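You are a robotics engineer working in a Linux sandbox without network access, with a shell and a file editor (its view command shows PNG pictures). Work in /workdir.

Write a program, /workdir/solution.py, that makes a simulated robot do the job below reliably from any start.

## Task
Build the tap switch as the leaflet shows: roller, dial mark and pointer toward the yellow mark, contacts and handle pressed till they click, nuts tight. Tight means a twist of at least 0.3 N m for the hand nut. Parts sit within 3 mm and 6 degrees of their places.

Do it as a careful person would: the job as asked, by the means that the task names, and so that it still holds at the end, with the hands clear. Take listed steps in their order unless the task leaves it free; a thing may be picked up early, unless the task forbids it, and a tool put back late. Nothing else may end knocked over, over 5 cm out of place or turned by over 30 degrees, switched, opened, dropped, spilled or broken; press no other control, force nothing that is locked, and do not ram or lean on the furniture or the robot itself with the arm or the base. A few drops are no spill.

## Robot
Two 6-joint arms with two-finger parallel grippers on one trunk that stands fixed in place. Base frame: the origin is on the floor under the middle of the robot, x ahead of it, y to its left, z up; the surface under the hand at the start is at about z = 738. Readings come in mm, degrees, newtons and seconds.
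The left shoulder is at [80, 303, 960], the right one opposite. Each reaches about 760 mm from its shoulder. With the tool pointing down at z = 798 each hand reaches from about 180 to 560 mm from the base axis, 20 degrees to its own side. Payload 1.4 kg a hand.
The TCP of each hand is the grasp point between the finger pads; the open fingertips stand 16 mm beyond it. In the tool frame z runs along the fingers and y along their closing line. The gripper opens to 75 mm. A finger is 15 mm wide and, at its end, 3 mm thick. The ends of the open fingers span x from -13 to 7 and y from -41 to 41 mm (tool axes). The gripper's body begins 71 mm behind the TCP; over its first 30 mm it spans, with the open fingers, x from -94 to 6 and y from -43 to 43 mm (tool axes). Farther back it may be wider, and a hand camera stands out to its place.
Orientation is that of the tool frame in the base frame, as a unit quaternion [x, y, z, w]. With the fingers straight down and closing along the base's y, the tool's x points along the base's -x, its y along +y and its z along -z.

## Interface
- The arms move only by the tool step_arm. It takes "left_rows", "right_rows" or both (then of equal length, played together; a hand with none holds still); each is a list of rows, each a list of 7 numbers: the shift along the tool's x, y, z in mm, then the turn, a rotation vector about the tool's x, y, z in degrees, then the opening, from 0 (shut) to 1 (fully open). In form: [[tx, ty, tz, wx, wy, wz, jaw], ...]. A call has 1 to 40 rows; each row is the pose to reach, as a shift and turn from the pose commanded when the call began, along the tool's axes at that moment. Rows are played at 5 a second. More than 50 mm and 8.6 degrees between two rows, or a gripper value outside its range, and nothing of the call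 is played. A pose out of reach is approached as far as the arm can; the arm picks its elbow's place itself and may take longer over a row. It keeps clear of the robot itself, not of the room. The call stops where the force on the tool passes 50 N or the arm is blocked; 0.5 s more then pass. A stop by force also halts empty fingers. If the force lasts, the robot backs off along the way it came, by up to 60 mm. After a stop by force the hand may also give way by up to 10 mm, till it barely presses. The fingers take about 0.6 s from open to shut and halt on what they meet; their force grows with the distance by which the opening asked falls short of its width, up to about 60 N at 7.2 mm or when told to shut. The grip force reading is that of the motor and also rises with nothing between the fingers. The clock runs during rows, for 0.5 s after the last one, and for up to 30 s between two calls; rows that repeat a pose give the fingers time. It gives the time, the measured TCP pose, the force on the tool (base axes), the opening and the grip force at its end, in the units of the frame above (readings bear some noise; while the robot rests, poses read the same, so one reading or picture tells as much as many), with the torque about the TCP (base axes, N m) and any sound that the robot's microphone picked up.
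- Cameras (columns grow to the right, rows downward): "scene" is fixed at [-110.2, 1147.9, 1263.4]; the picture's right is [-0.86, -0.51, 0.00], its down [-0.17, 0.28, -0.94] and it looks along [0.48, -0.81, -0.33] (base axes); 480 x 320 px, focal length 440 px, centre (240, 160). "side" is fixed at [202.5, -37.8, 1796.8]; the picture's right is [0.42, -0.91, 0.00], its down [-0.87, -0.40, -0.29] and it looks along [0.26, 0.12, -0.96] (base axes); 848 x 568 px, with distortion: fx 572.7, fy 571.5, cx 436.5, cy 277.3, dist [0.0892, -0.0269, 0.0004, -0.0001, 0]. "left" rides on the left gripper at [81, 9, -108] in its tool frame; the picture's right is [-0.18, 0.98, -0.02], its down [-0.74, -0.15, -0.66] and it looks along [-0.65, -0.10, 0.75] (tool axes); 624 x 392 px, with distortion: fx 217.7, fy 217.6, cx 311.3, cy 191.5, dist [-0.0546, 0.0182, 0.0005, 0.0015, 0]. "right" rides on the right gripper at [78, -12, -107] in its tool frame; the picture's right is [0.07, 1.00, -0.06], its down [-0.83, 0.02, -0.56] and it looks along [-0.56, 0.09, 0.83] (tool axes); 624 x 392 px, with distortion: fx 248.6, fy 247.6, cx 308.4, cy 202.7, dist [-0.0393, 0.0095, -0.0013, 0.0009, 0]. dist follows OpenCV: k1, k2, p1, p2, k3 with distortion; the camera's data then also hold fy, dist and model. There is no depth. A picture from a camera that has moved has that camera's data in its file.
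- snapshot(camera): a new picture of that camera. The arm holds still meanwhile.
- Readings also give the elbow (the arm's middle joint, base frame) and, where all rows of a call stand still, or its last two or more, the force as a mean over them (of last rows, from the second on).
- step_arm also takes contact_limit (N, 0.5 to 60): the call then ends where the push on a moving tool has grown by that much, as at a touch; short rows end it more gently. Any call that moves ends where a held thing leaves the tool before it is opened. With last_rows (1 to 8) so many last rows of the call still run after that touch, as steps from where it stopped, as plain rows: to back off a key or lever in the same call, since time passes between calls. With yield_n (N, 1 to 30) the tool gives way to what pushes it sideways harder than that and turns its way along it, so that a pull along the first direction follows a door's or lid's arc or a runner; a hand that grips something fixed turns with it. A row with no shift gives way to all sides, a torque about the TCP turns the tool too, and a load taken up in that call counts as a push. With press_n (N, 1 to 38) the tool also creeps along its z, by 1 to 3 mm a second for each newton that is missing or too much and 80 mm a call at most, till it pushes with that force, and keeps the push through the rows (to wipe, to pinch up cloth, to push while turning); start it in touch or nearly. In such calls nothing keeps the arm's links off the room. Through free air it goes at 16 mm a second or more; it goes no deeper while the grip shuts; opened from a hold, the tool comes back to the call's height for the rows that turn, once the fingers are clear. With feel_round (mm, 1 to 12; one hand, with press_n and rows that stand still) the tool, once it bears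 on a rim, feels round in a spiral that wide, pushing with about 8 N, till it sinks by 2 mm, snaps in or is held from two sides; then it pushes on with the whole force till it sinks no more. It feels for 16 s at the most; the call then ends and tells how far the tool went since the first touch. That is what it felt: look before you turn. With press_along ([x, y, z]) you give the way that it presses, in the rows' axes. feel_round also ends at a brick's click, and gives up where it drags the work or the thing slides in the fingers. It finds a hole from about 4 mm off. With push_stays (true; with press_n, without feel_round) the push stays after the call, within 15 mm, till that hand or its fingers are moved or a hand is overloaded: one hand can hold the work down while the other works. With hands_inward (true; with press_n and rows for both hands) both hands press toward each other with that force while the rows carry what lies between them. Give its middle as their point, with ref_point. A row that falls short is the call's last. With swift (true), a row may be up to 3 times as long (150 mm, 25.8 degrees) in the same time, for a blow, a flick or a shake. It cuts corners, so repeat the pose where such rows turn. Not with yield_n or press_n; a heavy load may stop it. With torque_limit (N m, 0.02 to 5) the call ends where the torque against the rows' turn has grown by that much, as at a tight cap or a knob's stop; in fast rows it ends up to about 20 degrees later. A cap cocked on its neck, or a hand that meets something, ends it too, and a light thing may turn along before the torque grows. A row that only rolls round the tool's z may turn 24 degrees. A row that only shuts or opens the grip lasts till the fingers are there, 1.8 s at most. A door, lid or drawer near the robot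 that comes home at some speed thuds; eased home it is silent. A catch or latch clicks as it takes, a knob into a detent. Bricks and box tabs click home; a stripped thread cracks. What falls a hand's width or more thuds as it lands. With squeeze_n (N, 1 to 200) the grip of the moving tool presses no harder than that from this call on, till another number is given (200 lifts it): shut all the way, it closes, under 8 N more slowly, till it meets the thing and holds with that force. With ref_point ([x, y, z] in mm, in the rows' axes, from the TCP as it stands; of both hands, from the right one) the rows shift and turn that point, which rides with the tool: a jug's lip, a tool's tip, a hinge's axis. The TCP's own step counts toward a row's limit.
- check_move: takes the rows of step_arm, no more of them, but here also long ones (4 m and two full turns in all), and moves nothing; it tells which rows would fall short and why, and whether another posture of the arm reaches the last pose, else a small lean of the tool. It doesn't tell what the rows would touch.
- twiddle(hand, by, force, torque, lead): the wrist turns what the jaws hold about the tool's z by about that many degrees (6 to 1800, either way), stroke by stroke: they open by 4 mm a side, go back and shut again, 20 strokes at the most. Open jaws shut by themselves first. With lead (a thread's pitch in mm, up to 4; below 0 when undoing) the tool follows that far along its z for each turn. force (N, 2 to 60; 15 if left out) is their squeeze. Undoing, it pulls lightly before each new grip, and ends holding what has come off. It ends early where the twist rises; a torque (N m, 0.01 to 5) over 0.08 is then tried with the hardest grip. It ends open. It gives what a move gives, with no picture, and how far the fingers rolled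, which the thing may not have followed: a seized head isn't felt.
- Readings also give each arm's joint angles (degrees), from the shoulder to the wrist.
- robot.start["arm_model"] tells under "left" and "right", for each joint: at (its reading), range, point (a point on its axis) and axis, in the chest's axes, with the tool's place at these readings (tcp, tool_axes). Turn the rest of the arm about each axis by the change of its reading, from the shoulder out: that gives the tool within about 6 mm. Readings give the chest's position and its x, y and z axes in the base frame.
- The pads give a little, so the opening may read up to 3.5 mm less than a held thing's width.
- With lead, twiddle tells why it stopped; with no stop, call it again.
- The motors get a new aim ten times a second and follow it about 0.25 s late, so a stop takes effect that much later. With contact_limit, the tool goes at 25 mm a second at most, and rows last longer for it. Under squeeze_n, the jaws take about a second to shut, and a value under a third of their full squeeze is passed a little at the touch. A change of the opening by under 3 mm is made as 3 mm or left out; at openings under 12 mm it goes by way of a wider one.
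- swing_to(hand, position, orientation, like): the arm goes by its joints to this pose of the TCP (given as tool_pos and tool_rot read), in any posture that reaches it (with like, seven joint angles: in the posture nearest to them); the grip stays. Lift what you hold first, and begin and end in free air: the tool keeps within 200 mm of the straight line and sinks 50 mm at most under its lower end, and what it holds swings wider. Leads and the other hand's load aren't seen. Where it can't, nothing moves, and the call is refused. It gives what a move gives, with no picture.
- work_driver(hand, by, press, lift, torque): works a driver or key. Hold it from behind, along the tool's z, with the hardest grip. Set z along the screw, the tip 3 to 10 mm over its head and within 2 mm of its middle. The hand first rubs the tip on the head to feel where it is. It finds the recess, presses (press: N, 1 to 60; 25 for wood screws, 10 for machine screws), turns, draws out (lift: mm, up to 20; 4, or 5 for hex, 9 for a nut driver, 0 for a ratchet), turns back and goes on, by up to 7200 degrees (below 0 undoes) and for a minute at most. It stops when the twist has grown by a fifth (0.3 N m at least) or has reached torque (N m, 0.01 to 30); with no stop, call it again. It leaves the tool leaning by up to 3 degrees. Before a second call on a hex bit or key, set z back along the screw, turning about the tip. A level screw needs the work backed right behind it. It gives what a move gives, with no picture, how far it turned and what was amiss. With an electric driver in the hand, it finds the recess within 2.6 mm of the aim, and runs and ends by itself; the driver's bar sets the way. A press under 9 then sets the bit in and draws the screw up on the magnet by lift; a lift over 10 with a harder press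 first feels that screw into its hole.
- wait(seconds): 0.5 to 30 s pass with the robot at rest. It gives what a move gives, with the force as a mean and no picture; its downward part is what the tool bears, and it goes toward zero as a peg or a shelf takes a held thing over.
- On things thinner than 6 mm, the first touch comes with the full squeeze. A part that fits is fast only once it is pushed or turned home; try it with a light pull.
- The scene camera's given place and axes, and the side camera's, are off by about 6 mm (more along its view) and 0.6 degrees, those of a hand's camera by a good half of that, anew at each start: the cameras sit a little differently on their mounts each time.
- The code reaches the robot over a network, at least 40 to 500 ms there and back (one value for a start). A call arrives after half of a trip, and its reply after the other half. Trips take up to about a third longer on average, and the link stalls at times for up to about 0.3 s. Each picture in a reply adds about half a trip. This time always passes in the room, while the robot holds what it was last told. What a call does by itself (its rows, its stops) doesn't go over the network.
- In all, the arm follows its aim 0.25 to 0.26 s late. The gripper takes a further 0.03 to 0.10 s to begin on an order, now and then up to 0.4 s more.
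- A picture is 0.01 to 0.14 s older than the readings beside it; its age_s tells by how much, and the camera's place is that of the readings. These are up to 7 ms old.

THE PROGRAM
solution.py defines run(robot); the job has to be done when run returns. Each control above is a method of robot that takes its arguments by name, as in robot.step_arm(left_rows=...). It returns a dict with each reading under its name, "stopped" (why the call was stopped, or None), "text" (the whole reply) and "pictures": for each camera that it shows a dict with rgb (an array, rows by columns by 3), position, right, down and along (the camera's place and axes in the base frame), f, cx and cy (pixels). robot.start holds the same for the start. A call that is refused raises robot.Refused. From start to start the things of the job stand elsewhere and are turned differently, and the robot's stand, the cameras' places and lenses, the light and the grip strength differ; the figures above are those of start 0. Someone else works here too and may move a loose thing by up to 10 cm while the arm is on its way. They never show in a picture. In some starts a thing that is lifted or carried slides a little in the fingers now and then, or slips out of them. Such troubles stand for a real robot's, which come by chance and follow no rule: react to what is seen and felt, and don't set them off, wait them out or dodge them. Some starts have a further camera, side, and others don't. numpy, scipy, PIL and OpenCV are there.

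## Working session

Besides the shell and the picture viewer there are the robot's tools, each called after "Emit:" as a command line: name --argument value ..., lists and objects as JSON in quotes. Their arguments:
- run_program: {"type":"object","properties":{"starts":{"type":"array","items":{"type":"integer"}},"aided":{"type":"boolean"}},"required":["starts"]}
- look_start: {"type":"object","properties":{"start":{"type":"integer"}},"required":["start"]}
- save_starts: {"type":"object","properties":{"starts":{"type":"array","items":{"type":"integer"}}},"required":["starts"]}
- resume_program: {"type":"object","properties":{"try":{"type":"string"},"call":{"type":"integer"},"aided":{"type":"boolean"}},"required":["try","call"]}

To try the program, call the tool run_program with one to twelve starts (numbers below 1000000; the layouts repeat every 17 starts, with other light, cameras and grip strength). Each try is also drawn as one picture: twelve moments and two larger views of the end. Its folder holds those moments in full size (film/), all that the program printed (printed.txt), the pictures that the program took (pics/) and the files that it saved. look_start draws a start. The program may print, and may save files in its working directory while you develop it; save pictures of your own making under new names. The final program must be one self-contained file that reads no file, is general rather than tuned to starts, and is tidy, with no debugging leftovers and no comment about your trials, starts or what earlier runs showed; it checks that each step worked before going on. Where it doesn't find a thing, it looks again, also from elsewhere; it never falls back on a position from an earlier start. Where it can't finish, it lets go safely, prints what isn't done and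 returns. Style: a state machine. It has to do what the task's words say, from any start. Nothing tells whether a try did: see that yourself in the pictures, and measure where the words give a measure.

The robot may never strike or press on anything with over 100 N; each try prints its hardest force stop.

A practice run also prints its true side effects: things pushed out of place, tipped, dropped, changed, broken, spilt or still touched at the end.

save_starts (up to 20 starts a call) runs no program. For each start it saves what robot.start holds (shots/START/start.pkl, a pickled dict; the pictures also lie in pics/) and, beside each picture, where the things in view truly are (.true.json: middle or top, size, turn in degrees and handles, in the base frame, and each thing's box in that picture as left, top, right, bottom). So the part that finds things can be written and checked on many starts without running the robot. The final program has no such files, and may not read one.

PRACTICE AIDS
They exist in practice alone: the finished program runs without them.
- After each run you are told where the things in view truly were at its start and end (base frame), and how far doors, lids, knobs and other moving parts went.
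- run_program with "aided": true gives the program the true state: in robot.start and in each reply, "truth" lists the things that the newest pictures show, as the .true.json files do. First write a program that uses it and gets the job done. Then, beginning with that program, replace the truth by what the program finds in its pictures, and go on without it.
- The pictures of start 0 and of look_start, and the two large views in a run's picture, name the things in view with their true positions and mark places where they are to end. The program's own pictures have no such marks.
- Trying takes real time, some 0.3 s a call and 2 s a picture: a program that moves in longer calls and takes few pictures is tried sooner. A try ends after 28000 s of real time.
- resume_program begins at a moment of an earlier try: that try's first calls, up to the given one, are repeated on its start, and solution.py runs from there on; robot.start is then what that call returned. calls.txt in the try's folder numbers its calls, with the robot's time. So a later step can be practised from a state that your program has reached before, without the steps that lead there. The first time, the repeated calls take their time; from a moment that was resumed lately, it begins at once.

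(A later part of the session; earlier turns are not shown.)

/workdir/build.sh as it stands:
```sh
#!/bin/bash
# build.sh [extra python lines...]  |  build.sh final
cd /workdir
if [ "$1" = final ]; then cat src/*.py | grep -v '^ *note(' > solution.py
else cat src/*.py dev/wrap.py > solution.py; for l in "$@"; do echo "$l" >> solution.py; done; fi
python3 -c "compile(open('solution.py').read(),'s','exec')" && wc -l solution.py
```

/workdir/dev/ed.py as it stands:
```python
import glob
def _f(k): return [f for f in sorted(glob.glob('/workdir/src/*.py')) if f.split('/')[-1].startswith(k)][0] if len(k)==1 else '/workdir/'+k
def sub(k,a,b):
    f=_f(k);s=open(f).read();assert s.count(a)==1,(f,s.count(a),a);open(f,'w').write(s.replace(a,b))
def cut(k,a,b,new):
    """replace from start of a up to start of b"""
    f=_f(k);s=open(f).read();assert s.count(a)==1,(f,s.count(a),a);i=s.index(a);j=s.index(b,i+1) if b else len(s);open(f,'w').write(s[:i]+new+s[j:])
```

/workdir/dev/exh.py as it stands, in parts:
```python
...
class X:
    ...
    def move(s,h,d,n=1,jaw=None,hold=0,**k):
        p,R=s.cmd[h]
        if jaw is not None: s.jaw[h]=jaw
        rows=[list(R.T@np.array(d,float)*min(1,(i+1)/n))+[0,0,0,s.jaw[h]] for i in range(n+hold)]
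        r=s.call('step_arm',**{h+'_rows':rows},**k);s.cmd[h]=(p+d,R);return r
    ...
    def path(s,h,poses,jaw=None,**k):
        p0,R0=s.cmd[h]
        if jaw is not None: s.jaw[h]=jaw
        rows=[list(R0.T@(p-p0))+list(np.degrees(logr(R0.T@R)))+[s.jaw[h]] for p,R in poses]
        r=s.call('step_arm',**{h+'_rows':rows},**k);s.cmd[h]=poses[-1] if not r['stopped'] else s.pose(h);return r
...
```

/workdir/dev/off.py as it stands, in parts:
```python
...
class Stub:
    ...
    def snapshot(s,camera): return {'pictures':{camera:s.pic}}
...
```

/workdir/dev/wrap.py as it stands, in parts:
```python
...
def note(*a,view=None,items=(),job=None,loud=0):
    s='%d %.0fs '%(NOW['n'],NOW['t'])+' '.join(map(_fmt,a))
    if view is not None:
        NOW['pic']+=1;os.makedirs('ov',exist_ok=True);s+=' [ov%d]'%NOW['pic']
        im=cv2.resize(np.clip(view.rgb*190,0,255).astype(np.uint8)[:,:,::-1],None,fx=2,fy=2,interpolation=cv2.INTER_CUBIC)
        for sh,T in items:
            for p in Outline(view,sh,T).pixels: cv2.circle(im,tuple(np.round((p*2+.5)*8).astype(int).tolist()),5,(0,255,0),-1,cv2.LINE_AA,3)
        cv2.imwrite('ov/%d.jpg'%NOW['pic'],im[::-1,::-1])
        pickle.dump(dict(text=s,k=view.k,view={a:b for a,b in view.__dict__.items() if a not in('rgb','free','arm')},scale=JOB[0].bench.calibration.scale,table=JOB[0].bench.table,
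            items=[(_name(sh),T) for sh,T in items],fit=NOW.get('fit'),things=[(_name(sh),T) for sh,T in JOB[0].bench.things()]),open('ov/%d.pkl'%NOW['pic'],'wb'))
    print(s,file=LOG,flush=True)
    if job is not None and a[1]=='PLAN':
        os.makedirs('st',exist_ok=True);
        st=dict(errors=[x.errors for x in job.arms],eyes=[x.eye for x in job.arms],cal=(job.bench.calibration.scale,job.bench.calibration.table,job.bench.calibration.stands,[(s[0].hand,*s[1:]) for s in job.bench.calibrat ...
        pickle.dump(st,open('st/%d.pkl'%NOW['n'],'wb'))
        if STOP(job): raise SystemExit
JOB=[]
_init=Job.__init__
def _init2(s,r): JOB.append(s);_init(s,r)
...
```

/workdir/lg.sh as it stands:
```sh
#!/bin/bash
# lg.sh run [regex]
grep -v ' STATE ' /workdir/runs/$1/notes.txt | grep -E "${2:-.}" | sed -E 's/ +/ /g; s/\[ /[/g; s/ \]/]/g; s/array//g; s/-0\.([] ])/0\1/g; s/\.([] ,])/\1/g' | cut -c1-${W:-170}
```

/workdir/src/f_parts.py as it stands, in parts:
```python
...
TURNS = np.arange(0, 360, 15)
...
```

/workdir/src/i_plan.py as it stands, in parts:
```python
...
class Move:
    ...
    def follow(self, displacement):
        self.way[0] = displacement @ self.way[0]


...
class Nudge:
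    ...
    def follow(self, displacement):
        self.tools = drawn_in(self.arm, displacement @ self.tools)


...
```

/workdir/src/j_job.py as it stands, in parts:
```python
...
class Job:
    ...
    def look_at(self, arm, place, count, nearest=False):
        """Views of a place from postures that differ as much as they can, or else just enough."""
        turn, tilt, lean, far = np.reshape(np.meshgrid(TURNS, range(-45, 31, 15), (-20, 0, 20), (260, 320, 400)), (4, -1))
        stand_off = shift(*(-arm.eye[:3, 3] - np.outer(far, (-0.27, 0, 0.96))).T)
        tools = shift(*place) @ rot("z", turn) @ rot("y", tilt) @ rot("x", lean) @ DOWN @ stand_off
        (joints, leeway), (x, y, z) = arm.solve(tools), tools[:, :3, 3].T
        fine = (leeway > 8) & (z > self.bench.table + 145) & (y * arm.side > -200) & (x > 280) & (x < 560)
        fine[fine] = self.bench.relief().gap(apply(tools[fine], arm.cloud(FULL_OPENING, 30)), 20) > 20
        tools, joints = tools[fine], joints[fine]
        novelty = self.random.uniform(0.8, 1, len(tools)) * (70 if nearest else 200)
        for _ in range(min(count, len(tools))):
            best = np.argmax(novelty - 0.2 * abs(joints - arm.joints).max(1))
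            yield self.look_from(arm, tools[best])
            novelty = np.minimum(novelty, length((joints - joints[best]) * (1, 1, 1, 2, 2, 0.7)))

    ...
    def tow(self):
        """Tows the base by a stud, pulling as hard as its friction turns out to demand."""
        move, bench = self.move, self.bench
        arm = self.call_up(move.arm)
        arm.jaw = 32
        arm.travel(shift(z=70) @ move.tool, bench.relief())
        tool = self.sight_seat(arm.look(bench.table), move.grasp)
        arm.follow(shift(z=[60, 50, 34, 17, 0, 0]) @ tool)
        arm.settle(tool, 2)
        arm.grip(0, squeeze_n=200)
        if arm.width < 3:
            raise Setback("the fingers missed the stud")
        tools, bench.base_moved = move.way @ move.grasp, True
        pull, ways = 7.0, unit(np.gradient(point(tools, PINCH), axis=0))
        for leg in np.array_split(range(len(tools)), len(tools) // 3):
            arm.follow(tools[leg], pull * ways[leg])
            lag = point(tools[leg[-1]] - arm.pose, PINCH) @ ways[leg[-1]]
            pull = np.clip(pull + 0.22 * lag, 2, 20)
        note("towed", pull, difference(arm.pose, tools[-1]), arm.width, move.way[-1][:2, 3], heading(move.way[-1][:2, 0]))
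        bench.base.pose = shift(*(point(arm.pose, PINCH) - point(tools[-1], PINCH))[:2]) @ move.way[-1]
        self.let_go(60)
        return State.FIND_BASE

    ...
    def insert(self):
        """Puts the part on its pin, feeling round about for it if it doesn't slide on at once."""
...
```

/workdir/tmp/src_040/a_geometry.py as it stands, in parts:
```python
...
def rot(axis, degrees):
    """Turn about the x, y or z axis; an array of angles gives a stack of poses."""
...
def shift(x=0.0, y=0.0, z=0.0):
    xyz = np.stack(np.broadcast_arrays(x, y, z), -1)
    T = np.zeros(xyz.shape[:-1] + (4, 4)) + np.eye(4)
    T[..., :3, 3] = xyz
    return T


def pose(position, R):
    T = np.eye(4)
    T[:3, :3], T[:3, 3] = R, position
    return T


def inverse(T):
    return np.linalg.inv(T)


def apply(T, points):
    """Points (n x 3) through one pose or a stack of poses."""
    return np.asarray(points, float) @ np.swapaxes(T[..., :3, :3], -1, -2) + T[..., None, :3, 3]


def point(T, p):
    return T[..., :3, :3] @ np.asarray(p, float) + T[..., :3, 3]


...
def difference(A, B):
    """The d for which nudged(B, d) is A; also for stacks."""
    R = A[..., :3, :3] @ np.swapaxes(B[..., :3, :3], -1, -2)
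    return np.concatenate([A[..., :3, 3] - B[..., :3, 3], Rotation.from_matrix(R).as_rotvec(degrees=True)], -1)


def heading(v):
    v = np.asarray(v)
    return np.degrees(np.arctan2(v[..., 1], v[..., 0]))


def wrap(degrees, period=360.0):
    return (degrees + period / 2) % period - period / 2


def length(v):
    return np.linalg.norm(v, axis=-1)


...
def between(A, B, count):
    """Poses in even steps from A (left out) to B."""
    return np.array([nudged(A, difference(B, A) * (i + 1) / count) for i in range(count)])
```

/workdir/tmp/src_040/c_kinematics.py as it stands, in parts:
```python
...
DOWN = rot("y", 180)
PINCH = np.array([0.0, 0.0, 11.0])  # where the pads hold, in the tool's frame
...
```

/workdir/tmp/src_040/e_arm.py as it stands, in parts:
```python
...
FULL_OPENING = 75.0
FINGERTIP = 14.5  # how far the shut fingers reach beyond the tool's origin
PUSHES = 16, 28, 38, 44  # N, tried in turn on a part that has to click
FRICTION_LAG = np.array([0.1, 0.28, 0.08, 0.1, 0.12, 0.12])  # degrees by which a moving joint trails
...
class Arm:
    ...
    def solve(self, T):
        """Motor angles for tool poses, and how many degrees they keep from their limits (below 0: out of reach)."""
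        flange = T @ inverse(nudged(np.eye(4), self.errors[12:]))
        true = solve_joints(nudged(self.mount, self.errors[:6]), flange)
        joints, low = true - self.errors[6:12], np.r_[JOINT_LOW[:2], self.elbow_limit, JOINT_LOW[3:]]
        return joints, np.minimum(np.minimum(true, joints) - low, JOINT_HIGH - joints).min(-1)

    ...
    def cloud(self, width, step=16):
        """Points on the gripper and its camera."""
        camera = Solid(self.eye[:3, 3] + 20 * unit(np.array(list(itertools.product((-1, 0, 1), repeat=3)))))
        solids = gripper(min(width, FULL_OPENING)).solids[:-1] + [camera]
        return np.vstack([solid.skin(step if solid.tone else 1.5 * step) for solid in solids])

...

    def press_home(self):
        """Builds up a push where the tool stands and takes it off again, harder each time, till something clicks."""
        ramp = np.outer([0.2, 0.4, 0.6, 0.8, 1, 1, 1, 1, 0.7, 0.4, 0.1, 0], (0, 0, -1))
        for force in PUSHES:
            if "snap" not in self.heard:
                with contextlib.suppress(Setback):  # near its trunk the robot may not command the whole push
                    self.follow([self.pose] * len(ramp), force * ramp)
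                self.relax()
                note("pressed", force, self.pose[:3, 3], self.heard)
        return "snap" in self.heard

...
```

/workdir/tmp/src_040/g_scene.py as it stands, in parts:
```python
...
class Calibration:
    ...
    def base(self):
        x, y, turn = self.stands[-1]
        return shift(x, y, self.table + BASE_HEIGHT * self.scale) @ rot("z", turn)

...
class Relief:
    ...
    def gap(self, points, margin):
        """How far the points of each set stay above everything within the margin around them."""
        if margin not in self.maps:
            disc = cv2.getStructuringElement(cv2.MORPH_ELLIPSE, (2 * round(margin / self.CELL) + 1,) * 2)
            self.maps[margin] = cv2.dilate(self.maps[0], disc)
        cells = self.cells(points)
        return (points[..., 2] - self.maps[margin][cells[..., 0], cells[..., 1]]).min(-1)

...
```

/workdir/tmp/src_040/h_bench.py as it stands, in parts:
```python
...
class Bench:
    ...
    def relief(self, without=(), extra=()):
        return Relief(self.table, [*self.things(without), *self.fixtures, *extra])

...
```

```bash
cd /workdir && python3 - <<'E'
import sys;sys.path.insert(0,'dev')
from ed import *
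cut('j','''        turn, tilt, lean, far = np.reshape''','''        novelty = self.random.uniform(0.8''','''        stances = itertools.product(TURNS, range(-45, 31, 15), (-20, 0, 20), (260, 320, 400))
        turn, tilt, lean, distance = np.transpose(list(stances))
        stand_off = shift(*(-arm.eye[:3, 3] - np.outer(distance, (-0.27, 0, 0.96))).T)
        tools = shift(*place) @ rot("z", turn) @ rot("y", tilt) @ rot("x", lean) @ DOWN @ stand_off
        (joints, leeway), (x, y, z) = arm.solve(tools), tools[:, :3, 3].T
        fine = (leeway > 8) & (z > self.bench.table + 145) & (y * arm.side > -200) & (x > 280) & (x < 560)
        fine[fine] = self.bench.relief().gap(apply(tools[fine], arm.cloud(FULL_OPENING, 30)), 20) > 20
        close = fine & (tilt > -45) & (distance < 400)
        fine = close if close.sum() >= 3 * count else fine
        tools, joints = tools[fine], joints[fine]
''')
cut('j','''        tools, bench.base_moved = move.way @ move.grasp, True''','''        bench.base.pose = shift(*(point(arm.pose, PINCH)''','''        tools, bench.base_moved = shift(z=(arm.pose - move.tool)[2, 3] + 3) @ move.way @ move.grasp, True
        force = np.zeros(3)
        while force[2] < 10 and arm.pose[2, 3] < tools[0, 2, 3] - 1:
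            force[2] += 1
            arm.follow([tool] * 2, force)
            note("lift", force, point(arm.pose - tools[0], PINCH), spy(arm))
        for leg in np.array_split(tools, len(tools) // 2):
            arm.follow(leg, force)
            note("leg", force, point(arm.pose - leg[-1], PINCH), spy(arm), (leg[-1] @ inverse(move.grasp))[:2, 3], heading((leg[-1] @ inverse(move.grasp))[:2, 0]))
            force = np.clip(force + point(leg[-1] - arm.pose, PINCH) * (0.15, 0.15, 0.08), (-12, -12, 2), 12)
        arm.follow([arm.pose] * 3, np.outer((0.6, 0.3, 0), force[2] * Z))
        note("towed", force, difference(arm.pose, tools[-1]), arm.width, move.way[-1][:2, 3], heading(move.way[-1][:2, 0]), spy(arm))
''')
sub('dev/wrap.py','JOB=[]','''def spy(arm):
    if 'truth' not in arm.robot.start: return ''
    f=NOW['last'].get(arm.hand+'_wrist_force');arm.robot.snapshot(camera='scene');b=[t for t in NOW['truth'] if 'base' in t['name']]
    return 'F%s %s'%(f,[(t['centre'],t['yaw'],t['tilt']) for t in b])
JOB=[]''')
E
./build.sh "STOP=lambda job: not job.bench.base_moved and length(job.bench.base.pose[:2,3]-WORK_PLACE)<30 or NOW['t']>600"
```

```text
2045 solution.py
```

Emit:
run_program --starts '[209,70]' --aided true

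```text
start 209: the program ran to its end; ended at 421 s after 217 calls; force stops 0; side effects: none; picture: runs/042_start209/film.png
truly, at the start (base frame, mm): tap switch base middle [582.0, 60.0, 788.0], turned -68.0 degrees; rotor middle [649.0, 255.0, 775.0], turned 162.0 degrees; spacer middle [395.0, -193.0, 764.0], turned -131.0 degrees; spacer middle [445.0, 84.0, 764.0], turned 36.0 degrees; dial plate middle [660.0, -230.0, 760.0], turned -80.0 degrees; fixed contact middle [538.0, -139.0, 749.0], turned 138.0 degrees; fixed contact middle [685.0, 161.0, 749.0], turned -80.0 degrees; fixed contact middle [511.0, 259.0, 749.0], turned 3.0 degrees; fixed contact middle [458.0, 189.0, 749.0], turned -128.0 degrees; fixed contact middle [450.0, -116.0, 749.0], turned -9.0 degrees; fixed contact middle [409.0, 368.0, 749.0], turned -88.0 degrees; hand nut middle [419.0, 258.0, 751.0], turned 161.0 degrees; hand nut middle [550.0, -242.0, 751.0], turned -89.0 degrees; pointer handle middle [412.0, -35.0, 754.0], turned 153.0 degrees
truly, at the end (base frame, mm): tap switch base middle [338.0, -27.0, 788.0], turned 172.0 degrees; rotor middle [649.0, 255.0, 775.0], turned 162.0 degrees; spacer middle [395.0, -193.0, 764.0], turned -131.0 degrees; spacer middle [375.0, 139.0, 764.0], turned -83.0 degrees; dial plate middle [660.0, -230.0, 760.0], turned -80.0 degrees; fixed contact middle [538.0, -139.0, 749.0], turned 138.0 degrees; fixed contact middle [685.0, 161.0, 749.0], turned -80.0 degrees; fixed contact middle [511.0, 259.0, 749.0], turned 3.0 degrees; fixed contact middle [458.0, 189.0, 749.0], turned -128.0 degrees; fixed contact middle [460.0, -142.0, 749.0], turned 121.0 degrees; fixed contact middle [409.0, 368.0, 749.0],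 turned -88.0 degrees; hand nut middle [419.0, 258.0, 751.0], turned 161.0 degrees; hand nut middle [550.0, -242.0, 751.0], turned -89.0 degrees; pointer handle middle [312.0, -149.0, 754.0], turned 120.0 degrees

start 70: the program ran to its end; ended at 428 s after 276 calls; force stops 0; side effects: none; picture: runs/042_start70/film.png
truly, at the start (base frame, mm): tap switch base middle [539.0, -63.0, 781.0], turned -109.0 degrees; rotor middle [412.0, 217.0, 768.0], turned 58.0 degrees; spacer middle [405.0, 97.0, 757.0], turned 156.0 degrees; spacer middle [528.0, 157.0, 757.0], turned -156.0 degrees; dial plate middle [590.0, -295.0, 752.0], turned -91.0 degrees; fixed contact middle [414.0, 12.0, 741.0], turned 16.0 degrees; fixed contact middle [610.0, 87.0, 741.0], turned -142.0 degrees; fixed contact middle [451.0, 260.0, 741.0], turned 106.0 degrees; fixed contact middle [523.0, 280.0, 741.0], turned -122.0 degrees; fixed contact middle [565.0, 216.0, 741.0], turned 92.0 degrees; fixed contact middle [462.0, 374.0, 741.0], turned 152.0 degrees; hand nut middle [395.0, 279.0, 744.0], turned -36.0 degrees; hand nut middle [378.0, -65.0, 744.0], turned 3.0 degrees; pointer handle middle [410.0, -292.0, 747.0], turned 130.0 degrees
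truly, at the end (base frame, mm): tap switch base middle [349.0, -6.0, 781.0], turned 149.0 degrees; rotor middle [412.0, 217.0, 768.0], turned 58.0 degrees; spacer middle [405.0, 97.0, 757.0], turned 156.0 degrees; spacer middle [528.0, 157.0, 757.0], turned -156.0 degrees; dial plate middle [590.0, -295.0, 752.0], turned -91.0 degrees; fixed contact middle [296.0, 223.0, 747.0], turned 64.0 degrees; fixed contact middle [610.0, 87.0, 741.0], turned -142.0 degrees; fixed contact middle [451.0, 260.0, 741.0], turned 106.0 degrees; fixed contact middle [523.0, 280.0, 741.0], turned -122.0 degrees; fixed contact middle [565.0, 216.0, 741.0], turned 92.0 degrees; fixed contact middle [462.0, 374.0, 741.0], turned 152.0 degrees; hand nut middle [395.0, 279.0, 744.0], turned -36.0 degrees; hand nut middle [384.0, -212.0, 744.0], turned -12.0 degrees; pointer handle middle [410.0, -292.0, 747.0], turned 130.0 degrees
```

```bash
cd /workdir && for r in 042_start209 042_start70; do W=150 ./lg.sh $r 'lift|leg|towed'; echo; done
```

```text
111 242s lift [0 0 1] [-0.8 0.2 -2.5] F[-1.9, -0.1, -1.8] [([582.0, 60.0, 788.0], -68.0, 0)]
113 244s lift [0 0 2] [-0.1 0.7 -1.7] F[3.0, -1.1, -1.9] [([582.0, 60.0, 788.0], -68.0, 0)]
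115 246s lift [0 0 3] [0 0.6 -1.2] F[5.0, -2.3, -3.4] [([582.0, 60.0, 788.0], -68.0, 0)]
117 247s lift [0 0 4] [0.1 0.7 -1.2] F[1.5, -2.2, -4.3] [([582.0, 60.0, 788.0], -68.0, 0)]
119 249s lift [0 0 5] [0.3 0.5 -0.4] F[6.3, -3.4, -5.8] [([582.0, 60.0, 788.0], -68.0, 0)]
121 251s leg [0 0 5] [4 -3.9 0.5] F[12.3, -7.4, -7.9] [([575.0, 57.0, 788.0], -73.0, 0)] [571.1 63.5] -74.1
123 252s leg [-0.6 0.6 5] [2.8 -10 -0.2] F[8.7, -6.1, -8.8] [([557.0, 52.0, 788.0], -85.0, 0)] [555.7 64.8] -87.5
125 254s leg [-1 2.1 5] [1.3 -11 -0.6] F[8.9, -8.3, -7.7] [([539.0, 49.0, 788.0], -97.0, 0)] [540.3 62.4] -100.6
127 256s leg [-1.2 3.7 5] [-0.5 -9.3 -1.4] F[6.1, -7.4, -5.0] [([520.0, 45.0, 788.0], -110.0, 0)] [523.3 56.5] -113.0
129 258s leg [-1.1 5.1 5.1] [6.8 -4.9 -1] F[4.6, -7.4, -6.9] [([506.0, 44.0, 788.0], -119.0, 0)] [503.6 48.5] -124.1
131 259s leg [-2.2 5.9 5.2] [20.5 -0.4 1.1] F[7.3, -5.3, -4.1] [([497.0, 44.0, 791.0], -124.0, 3)] [481.1 39.6] -133.7
133 261s towed [-5.2 5.9 5.1] [21.6 -1.1 -0.5 -0.9 -2.4 3.1] 7.3 [481.1 39.6] -133.7 F[0.1, -2.1, -2.7] [([497.0, 44.0, 790.0], -124.0, 2)]
159 332s lift [0 0 1] [1.3 -0.1 -2.1] F[4.8, -3.4, -0.4] [([498.0, 43.0, 788.0], -124.0, 0)]
161 333s lift [0 0 2] [0.7 -0.5 -2.9] F[-2.0, -0.1, -0.9] [([498.0, 43.0, 788.0], -124.0, 0)]
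163 335s lift [0 0 3] [1 -0.3 -2.2] F[3.6, -2.1, -2.7] [([498.0, 43.0, 788.0], -124.0, 0)]
165 336s lift [0 0 4] [-0.2 -1.6 -2.4] F[-1.2, 1.3, -3.3] [([498.0, 43.0, 788.0], -124.0, 0)]
167 338s lift [0 0 5] [1.1 -0.4 -1.9] F[1.2, -1.9, -4.6] [([498.0, 43.0, 788.0], -124.0, 0)]
169 340s lift [0 0 6] [0.8 -0.8 -1.9] F[-1.4, 1.2, -5.1] [([498.0, 43.0, 788.0], -124.0, 0)]
171 341s lift [0 0 7] [0.8 -0.9 -1.4] F[1.0, -0.9, -7.3] [([498.0, 43.0, 788.0], -124.0, 0)]
173 343s lift [0 0 8] [1.3 -0.6 -1] F[2.1, -2.1, -6.9] [([498.0, 43.0, 788.0], -124.0, 0)]
175 345s leg [0 0 8] [7.2 0.2 -0.5] F[5.0, -2.4, -8.1] [([492.0, 42.0, 788.0], -128.0, 0)] [483 38.3] -129.9
177 347s leg [-1.1 0 8] [12.1 2.6 -0.8] F[9.3, -0.6, -6.7] [([484.0, 41.0, 788.0], -133.0, 0)] [469.8 33.5] -135.3
179 348s leg [-2.9 -0.4 8.1] [16.5 3.2 0.2] F[10.4, -0.6, -6.5] [([476.0, 37.0, 789.0], -138.0, 1)] [455.9 28.8] -140.2
181 350s leg [-5.4 -0.9 8.1] [6.1 -2.7 -0.1] F[8.8, -1.3, -10.3] [([459.0, 12.0, 788.0], -156.0, 1)] [441.1 24.2] -144.7
183 351s leg [-6.3 -0.5 8.1] [6.1 -4.6 -0.8] F[12.8, -2.3, -7.0] [([446.0, -1.0, 788.0], -166.0, 0)] [425.8 19.8] -148.6
185 353s leg [-7.2 0.2 8.2] [4.8 -6.2 -1.3] F[12.9, -4.4, -10.3] [([428.0, -18.0, 788.0], -179.0, 0)] [409.8 15.7] -152.2
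187 355s leg [-7.9 1.1 8.3] [5.7 -5.5 -1.8] F[7.5, 1.4, -7.7] [([412.0, -28.0, 788.0], 174.0, 0)] [393.5 12] -155.4
189 356s leg [-8.8 2 8.4] [6.8 -2.9 -1.6] F[9.9, -0.6, -10.7] [([396.0, -19.0, 788.0], 179.0, 0)] [376.7 8.5] -158.2
191 358s leg [-9.8 2.4 8.5] [8.5 -3.6 -1.9] F[13.5, 0.3, -5.2] [([380.0, -18.0, 788.0], -179.0, 0)] [359.7 5.4] -160.7
193 360s leg [-11.1 2.9 8.7] [1 -4.8 -2.4] F[9.4, -1.7, -10.3] [([351.0, -38.0, 788.0], 165.0, 0)] [342.5 2.5] -162.9
195 361s leg [-11.2 3.6 8.9] [3.4 -1.1 -2.2] F[9.5, 0.7, -6.3] [([338.0, -27.0, 788.0], 172.0, 0)] [325 0] -164.9
197 363s towed [-11.7 3.8 9.1] [6.3 0 -3.2 -0.8 0.2 3] 7.0 [325 0] -164.9 F[2.8, -0.9, -2.8] [([338.0, -27.0, 788.0], 172.0, 0)]

107 207s lift [0 0 1] [2.8 0.4 -2.2] F[-1.4, -1.0, -3.0] [([539.0, -63.0, 781.0], -109.0, 0)]
109 208s lift [0 0 2] [3.5 -0.7 -2.1] F[-0.9, 0.2, -3.1] [([539.0, -63.0, 781.0], -109.0, 0)]
111 209s lift [0 0 3] [3.4 -0.4 -1.9] F[-1.7, -0.9, -2.9] [([539.0, -63.0, 781.0], -109.0, 0)]
113 210s lift [0 0 4] [3.5 -0.7 -1.9] F[-1.9, 0.2, -3.5] [([539.0, -63.0, 781.0], -109.0, 0)]
115 211s lift [0 0 5] [3.7 -1.4 -1.2] F[-3.0, -1.7, -4.4] [([539.0, -63.0, 781.0], -109.0, 0)]
117 212s lift [0 0 6] [3.3 -0.5 -0.7] F[1.4, 1.6, -7.8] [([539.0, -63.0, 781.0], -109.0, 0)]
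119 214s leg [0 0 6] [12.6 -1.1 0.7] F[11.8, 2.8, -7.1] [([538.0, -63.0, 782.0], -109.0, 1)] [520 -69.6] -114.7
121 215s leg [-1.9 0.2 5.9] [30.8 -5 3.6] F[9.9, -1.9, -5.3] [([533.0, -62.0, 787.0], -109.0, 6)] [504.9 -68.7] -125.7
123 216s leg [-6.5 0.9 5.7] [30 -10.4 3.2] F[10.4, -4.0, -1.7] [([513.0, -67.0, 785.0], -122.0, 4)] [488.8 -67.8] -136.0
125 217s leg [-11 2.5 5.4] [1.1 -4 -2.3] F[7.4, -6.1, -0.9] [([483.0, -65.0, 781.0], -143.0, 0)] [471.6 -66.2] -145.7
127 218s leg [-11.2 3.1 5.6] [3.4 -1.4 -2.4] F[3.8, -5.7, -7.1] [([468.0, -61.0, 781.0], -153.0, 0)] [453.4 -63.5] -154.8
129 219s leg [-11.7 3.3 5.8] [4.1 2.8 -2.9] F[5.6, -8.8, -4.3] [([455.0, -56.0, 781.0], -161.0, 0)] [434.3 -59.3] -163.3
131 220s towed [-12 2.8 6] [7.3 -0.7 -3.5 1.1 -0.9 0.2] 7.1 [434.3 -59.3] -163.3 F[1.5, -1.3, -2.6] [([454.0, -55.0, 781.0], -162.0, 0)]
157 278s lift [0 0 1] [0.2 -0.5 -2.2] F[1.8, -2.9, -0.6] [([454.0, -55.0, 781.0], -162.0, 0)]
159 279s lift [0 0 2] [-0.1 -0.6 -2.3] F[-0.5, -0.3, -1.7] [([454.0, -55.0, 781.0], -162.0, 0)]
161 280s lift [0 0 3] [0 -0.6 -2] F[0.8, -0.3, -4.0] [([454.0, -55.0, 781.0], -162.0, 0)]
163 281s lift [0 0 4] [0.7 0.1 -2.1] F[-3.4, 3.3, -2.3] [([454.0, -55.0, 781.0], -162.0, 0)]
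165 282s lift [0 0 5] [1.1 -0.3 -0.8] F[4.3, -4.5, -5.0] [([454.0, -55.0, 781.0], -162.0, 0)]
167 284s leg [0 0 5] [9.3 -11 0.3] F[6.2, -6.9, -6.9] [([454.0, -55.0, 782.0], -162.0, 1)] [432.1 -57.9] -167.1
169 285s leg [-1.4 1.6 5] [15.7 -16.2 3] F[2.5, -2.8, -6.5] [([453.0, -51.0, 786.0], -162.0, 5)] [422.9 -53.7] -171.8
171 286s leg [-3.7 4.1 4.7] [23.7 -22.8 7.1] F[11.9, -9.7, -7.0] [([452.0, -48.0, 789.0], -162.0, 9)] [413.2 -49.2] -176.2
173 287s leg [-7.3 7.5 4.2] [31 -29.1 8.8] F[10.0, -8.3, -2.2] [([451.0, -45.0, 793.0], -162.0, 12)] [403 -44.4] 179.6
175 288s leg [-12 11.9 3.5] [38.1 -34.3 11.4] F[8.8, -6.6, -0.9] [([449.0, -40.0, 796.0], -162.0, 17)] [392.4 -39.2] 175.7
177 289s leg [-12 12 2.6] [42.7 -38.4 12.1] F[13.5, -10.0, -0.4] [([445.0, -37.0, 797.0], -164.0, 18)] [381.5 -33.6] 172.2
179 290s leg [-12 12 2] [44.8 -39.9 11] F[14.7, -10.7, 0.4] [([439.0, -34.0, 797.0], -168.0, 19)] [370.4 -27.6] 168.9
181 291s leg [-12 12 2] [43 -39.2 10.9] F[12.5, -10.4, 1.8] [([428.0, -30.0, 797.0], -173.0, 19)] [359.2 -21.3] 165.9
183 292s leg [-12 12 2] [42.3 -39.8 11] F[12.5, -10.6, 3.5] [([417.0, -27.0, 797.0], -177.0, 19)] [347.9 -14.5] 163.1
185 293s leg [-12 12 2] [41.6 -40.5 10.9] F[12.0, -10.3, 3.6] [([406.0, -23.0, 797.0], 179.0, 19)] [336.4 -7.4] 160.5
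187 294s leg [-12 12 2] [42.9 -44 10.9] F[14.6, -11.9, 4.0] [([397.0, -21.0, 797.0], 175.0, 19)] [325 0] 158.2
189 296s towed [-12 12 2] [50.2 -44.8 13.8 -10.2 -11.8 0.1] 7.6 [325 0] 158.2 F[4.0, -3.6, -0.6] [([397.0, -21.0, 797.0], 175.0, 18)]
215 355s lift [0 0 1] [-0.9 -2.2 -2.6] F[-0.6, -1.3, -1.6] [([395.0, -39.0, 781.0], 175.0, 0)]
217 356s lift [0 0 2] [-0.5 -1.2 -2.2] F[2.6, 4.0, -2.3] [([395.0, -39.0, 781.0], 175.0, 0)]
219 357s lift [0 0 3] [-1 -1.3 -2.3] F[-1.1, 0.4, -2.9] [([395.0, -39.0, 781.0], 175.0, 0)]
221 358s lift [0 0 4] [-0.5 -1.8 -1.8] F[-0.7, 0.6, -3.4] [([395.0, -39.0, 781.0], 175.0, 0)]
223 359s lift [0 0 5] [-1.4 -1.3 -1.8] F[-1.4, -2.6, -3.1] [([395.0, -39.0, 781.0], 175.0, 0)]
225 360s lift [0 0 6] [-0.3 -1.9 -1.6] F[-0.5, -0.8, -5.9] [([395.0, -39.0, 781.0], 175.0, 0)]
227 361s lift [0 0 7] [-1.4 -0.2 -1.4] F[-0.7, -1.7, -4.5] [([395.0, -39.0, 781.0], 175.0, 0)]
229 362s lift [0 0 8] [-0.3 -1.8 -1.3] F[-1.8, 0.1, -6.1] [([395.0, -39.0, 781.0], 175.0, 0)]
231 364s lift [0 0 9] [-0.8 -0.7 -1.3] F[-0.3, 1.7, -6.2] [([395.0, -39.0, 781.0], 175.0, 0)]
233 365s lift [0 0 10] [-0.8 -1.2 -0.9] F[-1.0, -1.8, -8.8] [([395.0, -39.0, 781.0], 175.0, 0)]
235 366s leg [0 0 10] [2.1 -5.3 -0.5] F[-0.4, -3.8, -9.6] [([395.0, -38.0, 781.0], 174.0, 0)] [375.5 -41.2] 171.8
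237 367s leg [-0.3 0.8 10] [5 -6.5 -0.7] F[5.2, -2.8, -10.4] [([393.0, -36.0, 781.0], 173.0, 0)] [370.8 -37.7] 169.6
239 368s leg [-1.1 1.8 10.1] [7.4 -6.9 -0.5] F[3.1, -7.0, -9.3] [([391.0, -33.0, 781.0], 170.0, 0)] [365.9 -34] 167.4
241 369s leg [-2.2 2.8 10.1] [9.3 -6.2 -0.7] F[3.2, -7.8, -9.4] [([389.0, -30.0, 781.0], 168.0, 0)] [360.9 -30.2] 165.3
243 370s leg [-3.6 3.7 10.2] [9.1 -0.6 0] F[7.4, -6.2, -7.5] [([384.0, -24.0, 781.0], 163.0, 0)] [355.9 -26.2] 163.3
245 371s leg [-4.9 3.8 10.2] [10 1.1 -0.1] F[4.4, -11.7, -10.6] [([380.0, -20.0, 781.0], 160.0, 0)] [350.8 -22.2] 161.4
247 372s leg [-6.4 3.7 10.2] [11.3 1.7 -0.3] F[7.9, -7.8, -5.3] [([376.0, -17.0, 781.0], 158.0, 0)] [345.7 -18] 159.5
249 373s leg [-8.1 3.4 10.2] [9.6 2.3 -0.2] F[6.2, -9.8, -6.6] [([369.0, -13.0, 781.0], 155.0, 0)] [340.6 -13.7] 157.8
251 374s leg [-9.6 3.1 10.2] [9.8 -0.4 -0.2] F[10.8, -9.0, -7.1] [([366.0, -11.0, 781.0], 154.0, 0)] [335.4 -9.2] 156.1
253 375s leg [-11 3.1 10.3] [7.2 0 0.3] F[15.1, -5.4, -7.0] [([357.0, -8.0, 781.0], 152.0, 0)] [330.2 -4.7] 154.5
255 377s leg [-12 3.1 10.2] [5 -1.6 -0.3] F[6.3, -13.6, -7.1] [([349.0, -6.0, 781.0], 149.0, 0)] [325 0] 152.9
257 378s towed [-12 3.4 10.3] [8.9 -6.2 -1.9 0.1 -0.4 0.8] 7.1 [325 0] 152.9 F[2.5, 0.2, 3.1] [([349.0, -6.0, 781.0], 149.0, 0)]
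```

```bash
cd /workdir && ls runs/042_start70/st runs/042_start209/st && python3 - <<'E'
import sys;sys.path.insert(0,'dev')
from ed import *
sub('j','''        while force[2] < 10 and arm.pose[2, 3] < tools[0, 2, 3] - 1:
            force[2] += 1
''','''        while force[2] < 24 and arm.pose[2, 3] < tools[0, 2, 3] + 22:
            force[2] += 1.5
''')
sub('j','''        for leg in np.array_split(tools, len(tools) // 2):
''','''        raise SystemExit
        for leg in np.array_split(tools, len(tools) // 2):
''')
E
./build.sh "RESUME=('042_start70',152)"
```

```text
runs/042_start209/st:
104.pkl
152.pkl
217.pkl
51.pkl
76.pkl
87.pkl
94.pkl

runs/042_start70/st:
101.pkl
150.pkl
209.pkl
276.pkl
52.pkl
77.pkl
90.pkl
2046 solution.py
```

```bash
cd /workdir && sed -i "s/if 'truth' not in arm.robot.start: return ''/if not NOW['truth']: return ''/" dev/wrap.py && ./build.sh "RESUME=('042_start70',150)"
```

```text
2046 solution.py
```

Emit:
resume_program --try "042_start70" --call 150 --aided true

```text
start 70: the program ran to its end; ended at 292 s after 41 calls; force stops 0; side effects: ts base is still touched; picture: runs/043_start70/film.png
truly, at the start (base frame, mm): tap switch base middle [539.0, -63.0, 781.0], turned -109.0 degrees; rotor middle [412.0, 217.0, 768.0], turned 58.0 degrees; spacer middle [405.0, 97.0, 757.0], turned 156.0 degrees; spacer middle [528.0, 157.0, 757.0], turned -156.0 degrees; dial plate middle [590.0, -295.0, 752.0], turned -91.0 degrees; fixed contact middle [414.0, 12.0, 741.0], turned 16.0 degrees; fixed contact middle [610.0, 87.0, 741.0], turned -142.0 degrees; fixed contact middle [451.0, 260.0, 741.0], turned 106.0 degrees; fixed contact middle [523.0, 280.0, 741.0], turned -122.0 degrees; fixed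 contact middle [565.0, 216.0, 741.0], turned 92.0 degrees; fixed contact middle [462.0, 374.0, 741.0], turned 152.0 degrees; hand nut middle [395.0, 279.0, 744.0], turned -36.0 degrees; hand nut middle [378.0, -65.0, 744.0], turned 3.0 degrees; pointer handle middle [410.0, -292.0, 747.0], turned 130.0 degrees
truly, at the end (base frame, mm): tap switch base middle [453.0, -51.0, 787.0], turned -165.0 degrees; rotor middle [412.0, 217.0, 768.0], turned 58.0 degrees; spacer middle [405.0, 97.0, 757.0], turned 156.0 degrees; spacer middle [528.0, 157.0, 757.0], turned -156.0 degrees; dial plate middle [590.0, -295.0, 752.0], turned -91.0 degrees; fixed contact middle [296.0, 223.0, 747.0], turned 64.0 degrees; fixed contact middle [610.0, 87.0, 741.0], turned -142.0 degrees; fixed contact middle [451.0, 260.0, 741.0], turned 106.0 degrees; fixed contact middle [523.0, 280.0, 741.0], turned -122.0 degrees; fixed contact middle [565.0, 216.0, 741.0], turned 92.0 degrees; fixed contact middle [462.0, 374.0, 741.0], turned 152.0 degrees; hand nut middle [395.0, 279.0, 744.0], turned -36.0 degrees; hand nut middle [384.0, -212.0, 744.0], turned -12.0 degrees; pointer handle middle [410.0, -292.0, 747.0], turned 130.0 degrees; leaflet middle [809.0, -47.0, 858.0], turned -97.0 degrees
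```

```bash
cd /workdir && W=150 ./lg.sh 043_start70 'lift|leg|towed'
```

```text
161 277s lift [0 0 1.5] [0.1 0.5 -1.7] F[4.1, -3.1, -2.1] [([454.0, -55.0, 781.0], -162.0, 0)]
163 278s lift [0 0 3] [0.2 0.8 -2] F[0.8, -1.7, -2.4] [([454.0, -55.0, 781.0], -162.0, 0)]
165 279s lift [0 0 4.5] [-0.1 0.3 -1.6] F[-0.2, 0.8, -5.3] [([454.0, -55.0, 781.0], -162.0, 0)]
167 280s lift [0 0 6] [1.1 1.1 -1.5] F[-0.6, 0.2, -7.3] [([454.0, -55.0, 781.0], -162.0, 0)]
169 281s lift [0 0 7.5] [0.5 -0.3 -0.7] F[3.5, -2.1, -8.0] [([454.0, -55.0, 781.0], -162.0, 0)]
171 282s lift [0 0 9] [1.6 0.8 -0.8] F[-0.3, -0.7, -9.9] [([454.0, -55.0, 781.0], -162.0, 0)]
173 283s lift [0 0 10.5] [1.1 0.1 -0.3] F[-0.6, -0.7, -10.8] [([454.0, -55.0, 781.0], -162.0, 0)]
175 284s lift [0 0 12] [0.7 -0.5 0.6] F[1.2, -2.0, -10.9] [([454.0, -55.0, 781.0], -162.0, 0)]
177 285s lift [0 0 13.5] [1.8 0.4 2.1] F[4.8, -3.8, -12.8] [([455.0, -55.0, 782.0], -162.0, 1)]
179 286s lift [0 0 15] [1.1 -0.5 2.3] F[1.5, -0.9, -13.2] [([455.0, -55.0, 782.0], -162.0, 1)]
181 287s lift [0 0 16.5] [1.1 -0.2 3.4] F[3.1, -0.9, -13.6] [([455.0, -55.0, 782.0], -162.0, 1)]
183 288s lift [0 0 18] [0.7 1.5 5.8] F[1.5, -0.5, -15.2] [([454.0, -54.0, 784.0], -163.0, 2)]
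185 289s lift [0 0 19.5] [0.9 2.3 7.1] F[1.6, 0.3, -15.6] [([454.0, -53.0, 784.0], -163.0, 2)]
187 290s lift [0 0 21] [-0.3 4.9 9.2] F[2.4, 0.8, -16.0] [([453.0, -52.0, 785.0], -164.0, 3)]
189 291s lift [0 0 22.5] [-0.2 6.8 12.2] F[5.0, -1.5, -16.9] [([453.0, -51.0, 786.0], -165.0, 4)]
191 292s lift [0 0 24] [-0.3 7.3 12.8] F[-3.0, 6.7, -17.2] [([453.0, -51.0, 787.0], -165.0, 4)]
```

```bash
cd /workdir && python3 - <<'E'
import sys;sys.path.insert(0,'dev')
from ed import *
cut('j','''        tools, bench.base_moved = shift(z=(arm.pose''','''        bench.base.pose = shift(*(point(arm.pose, PINCH)''','''        tools, bench.base_moved = shift(z=5) @ move.way @ inverse(move.way[0]) @ arm.pose, True
        arm.haul(tools)
        note("towed", difference(arm.pose, tools[-1]), arm.width, move.way[-1][:2, 3], heading(move.way[-1][:2, 0]), spy(arm))
''')
sub('j','''"""Tows the base by a stud, pulling as hard as its friction turns out to demand."""''','''"""Tows the base like a wheelbarrow, by a stud that is just lifted."""''')
sub('e','''    def press_home(self):''','''    def haul(self, poses):
        """Drags a load through poses in short steps. At each, the force grows till the tool has caught up."""
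        force = np.zeros(3)
        counts = length(np.diff(point(poses, PINCH), axis=0)) // 10 + 1
        for T in poses[0], *(T for A, B, n in zip(poses, poses[1:], counts) for T in between(A, B, int(n))):
            for _ in range(10):
                self.follow([T], force)
                growth = np.clip(point(T - self.pose, PINCH) * (0.2, 0.2, 0.5), -2, 2)
                note("leg", force, point(self.pose - T, PINCH), spy(self), wrap(heading((T @ inverse(poses[0]))[:2, 0])))
                force, before = np.clip(force + growth, -PAYLOAD, PAYLOAD), force
                if length(force - before) < 1.2:
                    break
        self.follow([self.pose] * 4, np.outer([0.75, 0.5, 0.25, 0], force))

    def press_home(self):''')
sub('e','''PUSHES =''','''PAYLOAD = 14.0  # N
PUSHES =''')
E
grep -n "def between" -A8 src/a_geometry.py
./build.sh "STOP=lambda job: not job.bench.base_moved and length(job.bench.base.pose[:2,3]-WORK_PLACE)<30 or NOW['t']>700"
```

```text
92:def between(A, B, count):
93-    """Poses in even steps from A (left out) to B."""
94-    return np.array([nudged(A, difference(B, A) * (i + 1) / count) for i in range(count)])
2051 solution.py
```

Emit:
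run_program --starts '[209,70]' --aided true

```text
start 209: the program ran to its end; ended at 520 s after 320 calls; force stops 0; side effects: none; picture: runs/044_start209/film.png
truly, at the start (base frame, mm): tap switch base middle [582.0, 60.0, 788.0], turned -68.0 degrees; rotor middle [649.0, 255.0, 775.0], turned 162.0 degrees; spacer middle [395.0, -193.0, 764.0], turned -131.0 degrees; spacer middle [445.0, 84.0, 764.0], turned 36.0 degrees; dial plate middle [660.0, -230.0, 760.0], turned -80.0 degrees; fixed contact middle [538.0, -139.0, 749.0], turned 138.0 degrees; fixed contact middle [685.0, 161.0, 749.0], turned -80.0 degrees; fixed contact middle [511.0, 259.0, 749.0], turned 3.0 degrees; fixed contact middle [458.0, 189.0, 749.0], turned -128.0 degrees; fixed contact middle [450.0, -116.0, 749.0], turned -9.0 degrees; fixed contact middle [409.0, 368.0, 749.0], turned -88.0 degrees; hand nut middle [419.0, 258.0, 751.0], turned 161.0 degrees; hand nut middle [550.0, -242.0, 751.0], turned -89.0 degrees; pointer handle middle [412.0, -35.0, 754.0], turned 153.0 degrees
truly, at the end (base frame, mm): tap switch base middle [346.0, -22.0, 788.0], turned -177.0 degrees; rotor middle [649.0, 255.0, 775.0], turned 162.0 degrees; spacer middle [395.0, -193.0, 764.0], turned -131.0 degrees; spacer middle [306.0, 289.0, 764.0], turned -117.0 degrees; dial plate middle [660.0, -230.0, 760.0], turned -80.0 degrees; fixed contact middle [538.0, -139.0, 749.0], turned 138.0 degrees; fixed contact middle [685.0, 161.0, 749.0], turned -80.0 degrees; fixed contact middle [511.0, 259.0, 749.0], turned 3.0 degrees; fixed contact middle [269.0, 141.0, 749.0], turned 165.0 degrees; fixed contact middle [450.0, -116.0, 749.0], turned -9.0 degrees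; fixed contact middle [409.0, 368.0, 749.0], turned -88.0 degrees; hand nut middle [419.0, 258.0, 751.0], turned 161.0 degrees; hand nut middle [550.0, -242.0, 751.0], turned -89.0 degrees; pointer handle middle [396.0, -119.0, 754.0], turned 156.0 degrees; leaflet middle [833.0, 53.0, 886.0], turned -86.0 degrees
PICK_UP: the fingers missed the handle

start 70: the program ran to its end; ended at 389 s after 302 calls; force stops 0; side effects: none; picture: runs/044_start70/film.png
truly, at the start (base frame, mm): tap switch base middle [539.0, -63.0, 781.0], turned -109.0 degrees; rotor middle [412.0, 217.0, 768.0], turned 58.0 degrees; spacer middle [405.0, 97.0, 757.0], turned 156.0 degrees; spacer middle [528.0, 157.0, 757.0], turned -156.0 degrees; dial plate middle [590.0, -295.0, 752.0], turned -91.0 degrees; fixed contact middle [414.0, 12.0, 741.0], turned 16.0 degrees; fixed contact middle [610.0, 87.0, 741.0], turned -142.0 degrees; fixed contact middle [451.0, 260.0, 741.0], turned 106.0 degrees; fixed contact middle [523.0, 280.0, 741.0], turned -122.0 degrees; fixed contact middle [565.0, 216.0, 741.0], turned 92.0 degrees; fixed contact middle [462.0, 374.0, 741.0], turned 152.0 degrees; hand nut middle [395.0, 279.0, 744.0], turned -36.0 degrees; hand nut middle [378.0, -65.0, 744.0], turned 3.0 degrees; pointer handle middle [410.0, -292.0, 747.0], turned 130.0 degrees
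truly, at the end (base frame, mm): tap switch base middle [329.0, -15.0, 781.0], turned 139.0 degrees; rotor middle [412.0, 217.0, 768.0], turned 58.0 degrees; spacer middle [405.0, 97.0, 757.0], turned 156.0 degrees; spacer middle [528.0, 157.0, 757.0], turned -156.0 degrees; dial plate middle [590.0, -295.0, 752.0], turned -91.0 degrees; fixed contact middle [295.0, 221.0, 747.0], turned 65.0 degrees; fixed contact middle [610.0, 87.0, 741.0], turned -142.0 degrees; fixed contact middle [451.0, 260.0, 741.0], turned 106.0 degrees; fixed contact middle [523.0, 280.0, 741.0], turned -122.0 degrees; fixed contact middle [565.0, 216.0, 741.0], turned 92.0 degrees; fixed contact middle [462.0, 374.0, 741.0], turned 152.0 degrees; hand nut middle [395.0, 279.0, 744.0], turned -36.0 degrees; hand nut middle [385.0, -212.0, 744.0], turned -12.0 degrees; pointer handle middle [410.0, -292.0, 747.0], turned 130.0 degrees; leaflet middle [809.0, -47.0, 858.0], turned -97.0 degrees
```

```bash
cd /workdir && for r in 044_start209 044_start70; do W=150 ./lg.sh $r 'leg|towed' | sed -E 's/F\[[^]]*\]//; s/\.0\b//g; s/[][(),]//g' | awk 'NR%3==0 || /towed/' | cut -d' ' -f3-; echo; done;  W=130 ./lg.sh 044_start209 'handle|PRINT|gripped|down' | head -20
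```

```text
leg -0.1 0.2 3.5 0 -1.6 -2.6  582 60 788 -68 0 0
leg -0.5 1.1 6.8 -1.3 -6.1 -0.7  571 60 788 -75 0 -6
leg 0.7 4.1 9.6 -2.1 -3.4 -1.3  570 61 788 -76 0 -6
leg 2.2 5.9 9.9 -3.4 -1.4 -0.2  556 69 789 -85 1 -15.7
leg 4.2 5.8 9.2 -3.4 3.7 -0.4  543 78 789 -95 1 -25.8
leg 5.9 2.8 10.6 -3.2 5.1 -1.5  540 82 789 -98 1 -29.2
leg 7.2 -0.6 10.4 -1.6 6 0.8  537 85 789 -100 1 -32.6
leg 8.2 -4 9.1 -2 4.7 1.2  537 85 789 -100 1 -32.6
leg 8.2 -6.3 7.3 -0.9 0.8 1  525 82 789 -108 1 -42.3
leg 7.8 -6.7 6.3 1.8 0.4 0.4  513 80 789 -115 1 -51.4
leg 6.5 -7.1 6.7 3.1 2.3 -1.8  500 78 788 -123 0 -59.4
leg 4.2 -8.8 9.4 1.5 2.6 -0.9  494 77 788 -126 0 -61.9
towed 2.5 3.8 -4.7 1.7 0 0.4 7 481.3 64.1 -133.9  484 71 788 -130 0
leg -0.3 0.3 4 -0.1 0.8 -3.7  484 71 788 -130 0 0
leg -0.6 0 8.9 0.4 1 -2.1  484 71 788 -130 0 0
leg -2.9 -1.6 11.8 1.2 4.2 -2  480 71 788 -133 0 -1.9
leg -4.4 -4.3 14 2.9 4.5 -2.4  475 68 788 -136 0 -3.6
leg -6.4 -6.9 14 5.6 3.3 -2  468 58 788 -141 0 -6.9
leg -9.6 -8.7 14 3.1 2.6 -2.6  461 51 788 -145 0 -8.4
leg -11.9 -9.8 14 5.8 1 -2.7  447 33 788 -154 0 -12.5
leg -14 -9.6 14 5.5 -0.3 -2.9  428 13 788 -164 0 -16
leg -14 -9.4 14 6.7 -0.6 -2.9  408 -4 788 -173 0 -18.9
leg -14 -9.4 14 7.8 0.8 -2.7  386 -13 788 -177 0 -21.4
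leg -14 -10.3 14 7 2 -3.5  362 -20 788 -178 0 -23.5
towed 10.5 2.1 -3.7 2.7 -1 -3.1 7 325 0 -154.9  346 -22 788 -177 0

leg 0.5 -0.2 3.9 -0.5 -0.3 -2.9  539 -63 781 -109 0 0
leg 0.7 -0.2 7.4 6 0 -1.2  539 -63 781 -109 0 -2.9
leg -2.8 -0.2 9.4 2.2 -0.2 -1.8  534 -64 781 -112 0 -5.7
leg -4.5 0.5 11.7 -0.1 -1.2 -1.2  522 -65 781 -119 0 -14
leg -4.2 0.8 12.9 -0.2 0.4 -0.3  510 -63 781 -126 0 -22
leg -3.5 -0.1 13.2 -0.2 2.3 0.1  498 -59 782 -134 0 -29.5
leg -4 -1.5 14 3.9 2.7 -1  488 -56 781 -140 0 -36.8
leg -6.7 -3.3 14 8.3 2.2 -0.9  483 -55 781 -143 0 -41.4
leg -10.6 -5.1 14 5.3 3.5 -2.6  482 -54 781 -144 0 -41.4
leg -13.7 -7.2 14 10.5 1.1 -2.8  482 -54 781 -144 0 -43.6
leg -14 -6.9 14 21.7 -3.1 0.2  477 -52 784 -146 3 -50.2
towed 16.5 -0.3 -3.9 2 -3 0.4 7.4 433.5 -59.3 -163.4  464 -49 781 -155 0
leg 0 0 3.8 -0.1 -0.1 -3.2  464 -49 781 -155 0 0
leg 0.1 0.2 8.2 0.9 -0.1 -2.1  464 -49 781 -155 0 0
leg -3.5 0.5 11 7.6 0.2 -2  464 -49 781 -155 0 -2.1
leg -6.4 -1 14 2.8 4.2 -1.9  461 -48 781 -158 0 -2.1
leg -10.1 -3.5 14 7.1 4.5 -3  458 -48 781 -159 0 -4.1
leg -14 -6.3 14 5.9 4.5 -3.9  458 -48 781 -159 0 -4.1
leg -14 -7.6 14 10.7 -4.2 -3.3  443 -68 781 -174 0 -10.2
leg -14 -4.3 14 6.2 -5.4 -2.3  424 -79 781 173 0 -14.2
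leg -14 -0.6 14 4.4 -5 -2  407 -81 781 165 0 -18.4
leg -14 1.7 14 0.5 -3.2 -1.7  383 -73 781 157 0 -25
leg -13.2 3.1 14 -4.3 -1 -0.5  361 -58 781 152 0 -32.2
leg -10.5 4.5 14 -4.8 -1.7 0.6  345 -42 781 147 0 -39.9
leg -7.8 6 13 -4 0.2 0.9  333 -21 781 140 0 -48.3
towed -3 -5.6 -1.1 -1 1 -0.8 7.1 325 0 152.8  329 -15 781 139 0

51 107s handle [(1.08, ([408, -31, 741]), 1.0), (0.55, ([552, -239, 741]), 1.0), (0.47, ([410, 262, 741]), 1.0)]
80 176s down [0.1 -1.4 1.4 -0.2 -0.2 -0.2]
81 178s gripped 20.5 21.5 [-0.7 -0.3 -1.7 0.3 0.1 0]
90 201s right handle Move 1.3 87.0 100.0 [409.6 -35.5 740.5] [1.2 -2.9 0 0 0 0] [ov4]
91 203s down [0.3 1.4 0.8 0 -0.1 0]
92 206s gripped 0.0 21.5 [-2.3 0.6 -2.7 -0.3 0.1 0.1]
92 206s PRINT PICK_UP: the fingers missed the handle
98 216s handle [(1.05, ([394, -119, 741]), 1.0)]
206 360s down [-0.3 -0.6 -0.4 0.2 -0.1 -0.1]
207 362s gripped 12.7 13.7 [-0.6 -0.4 -1.7 0.1 0.1 -0.1]
216 379s down [0.3 -1 -1 -0.2 -0.2 0]
217 381s gripped 20.5 21.5 [-0.1 0.1 -1.3 -0.1 0.1 0]
```

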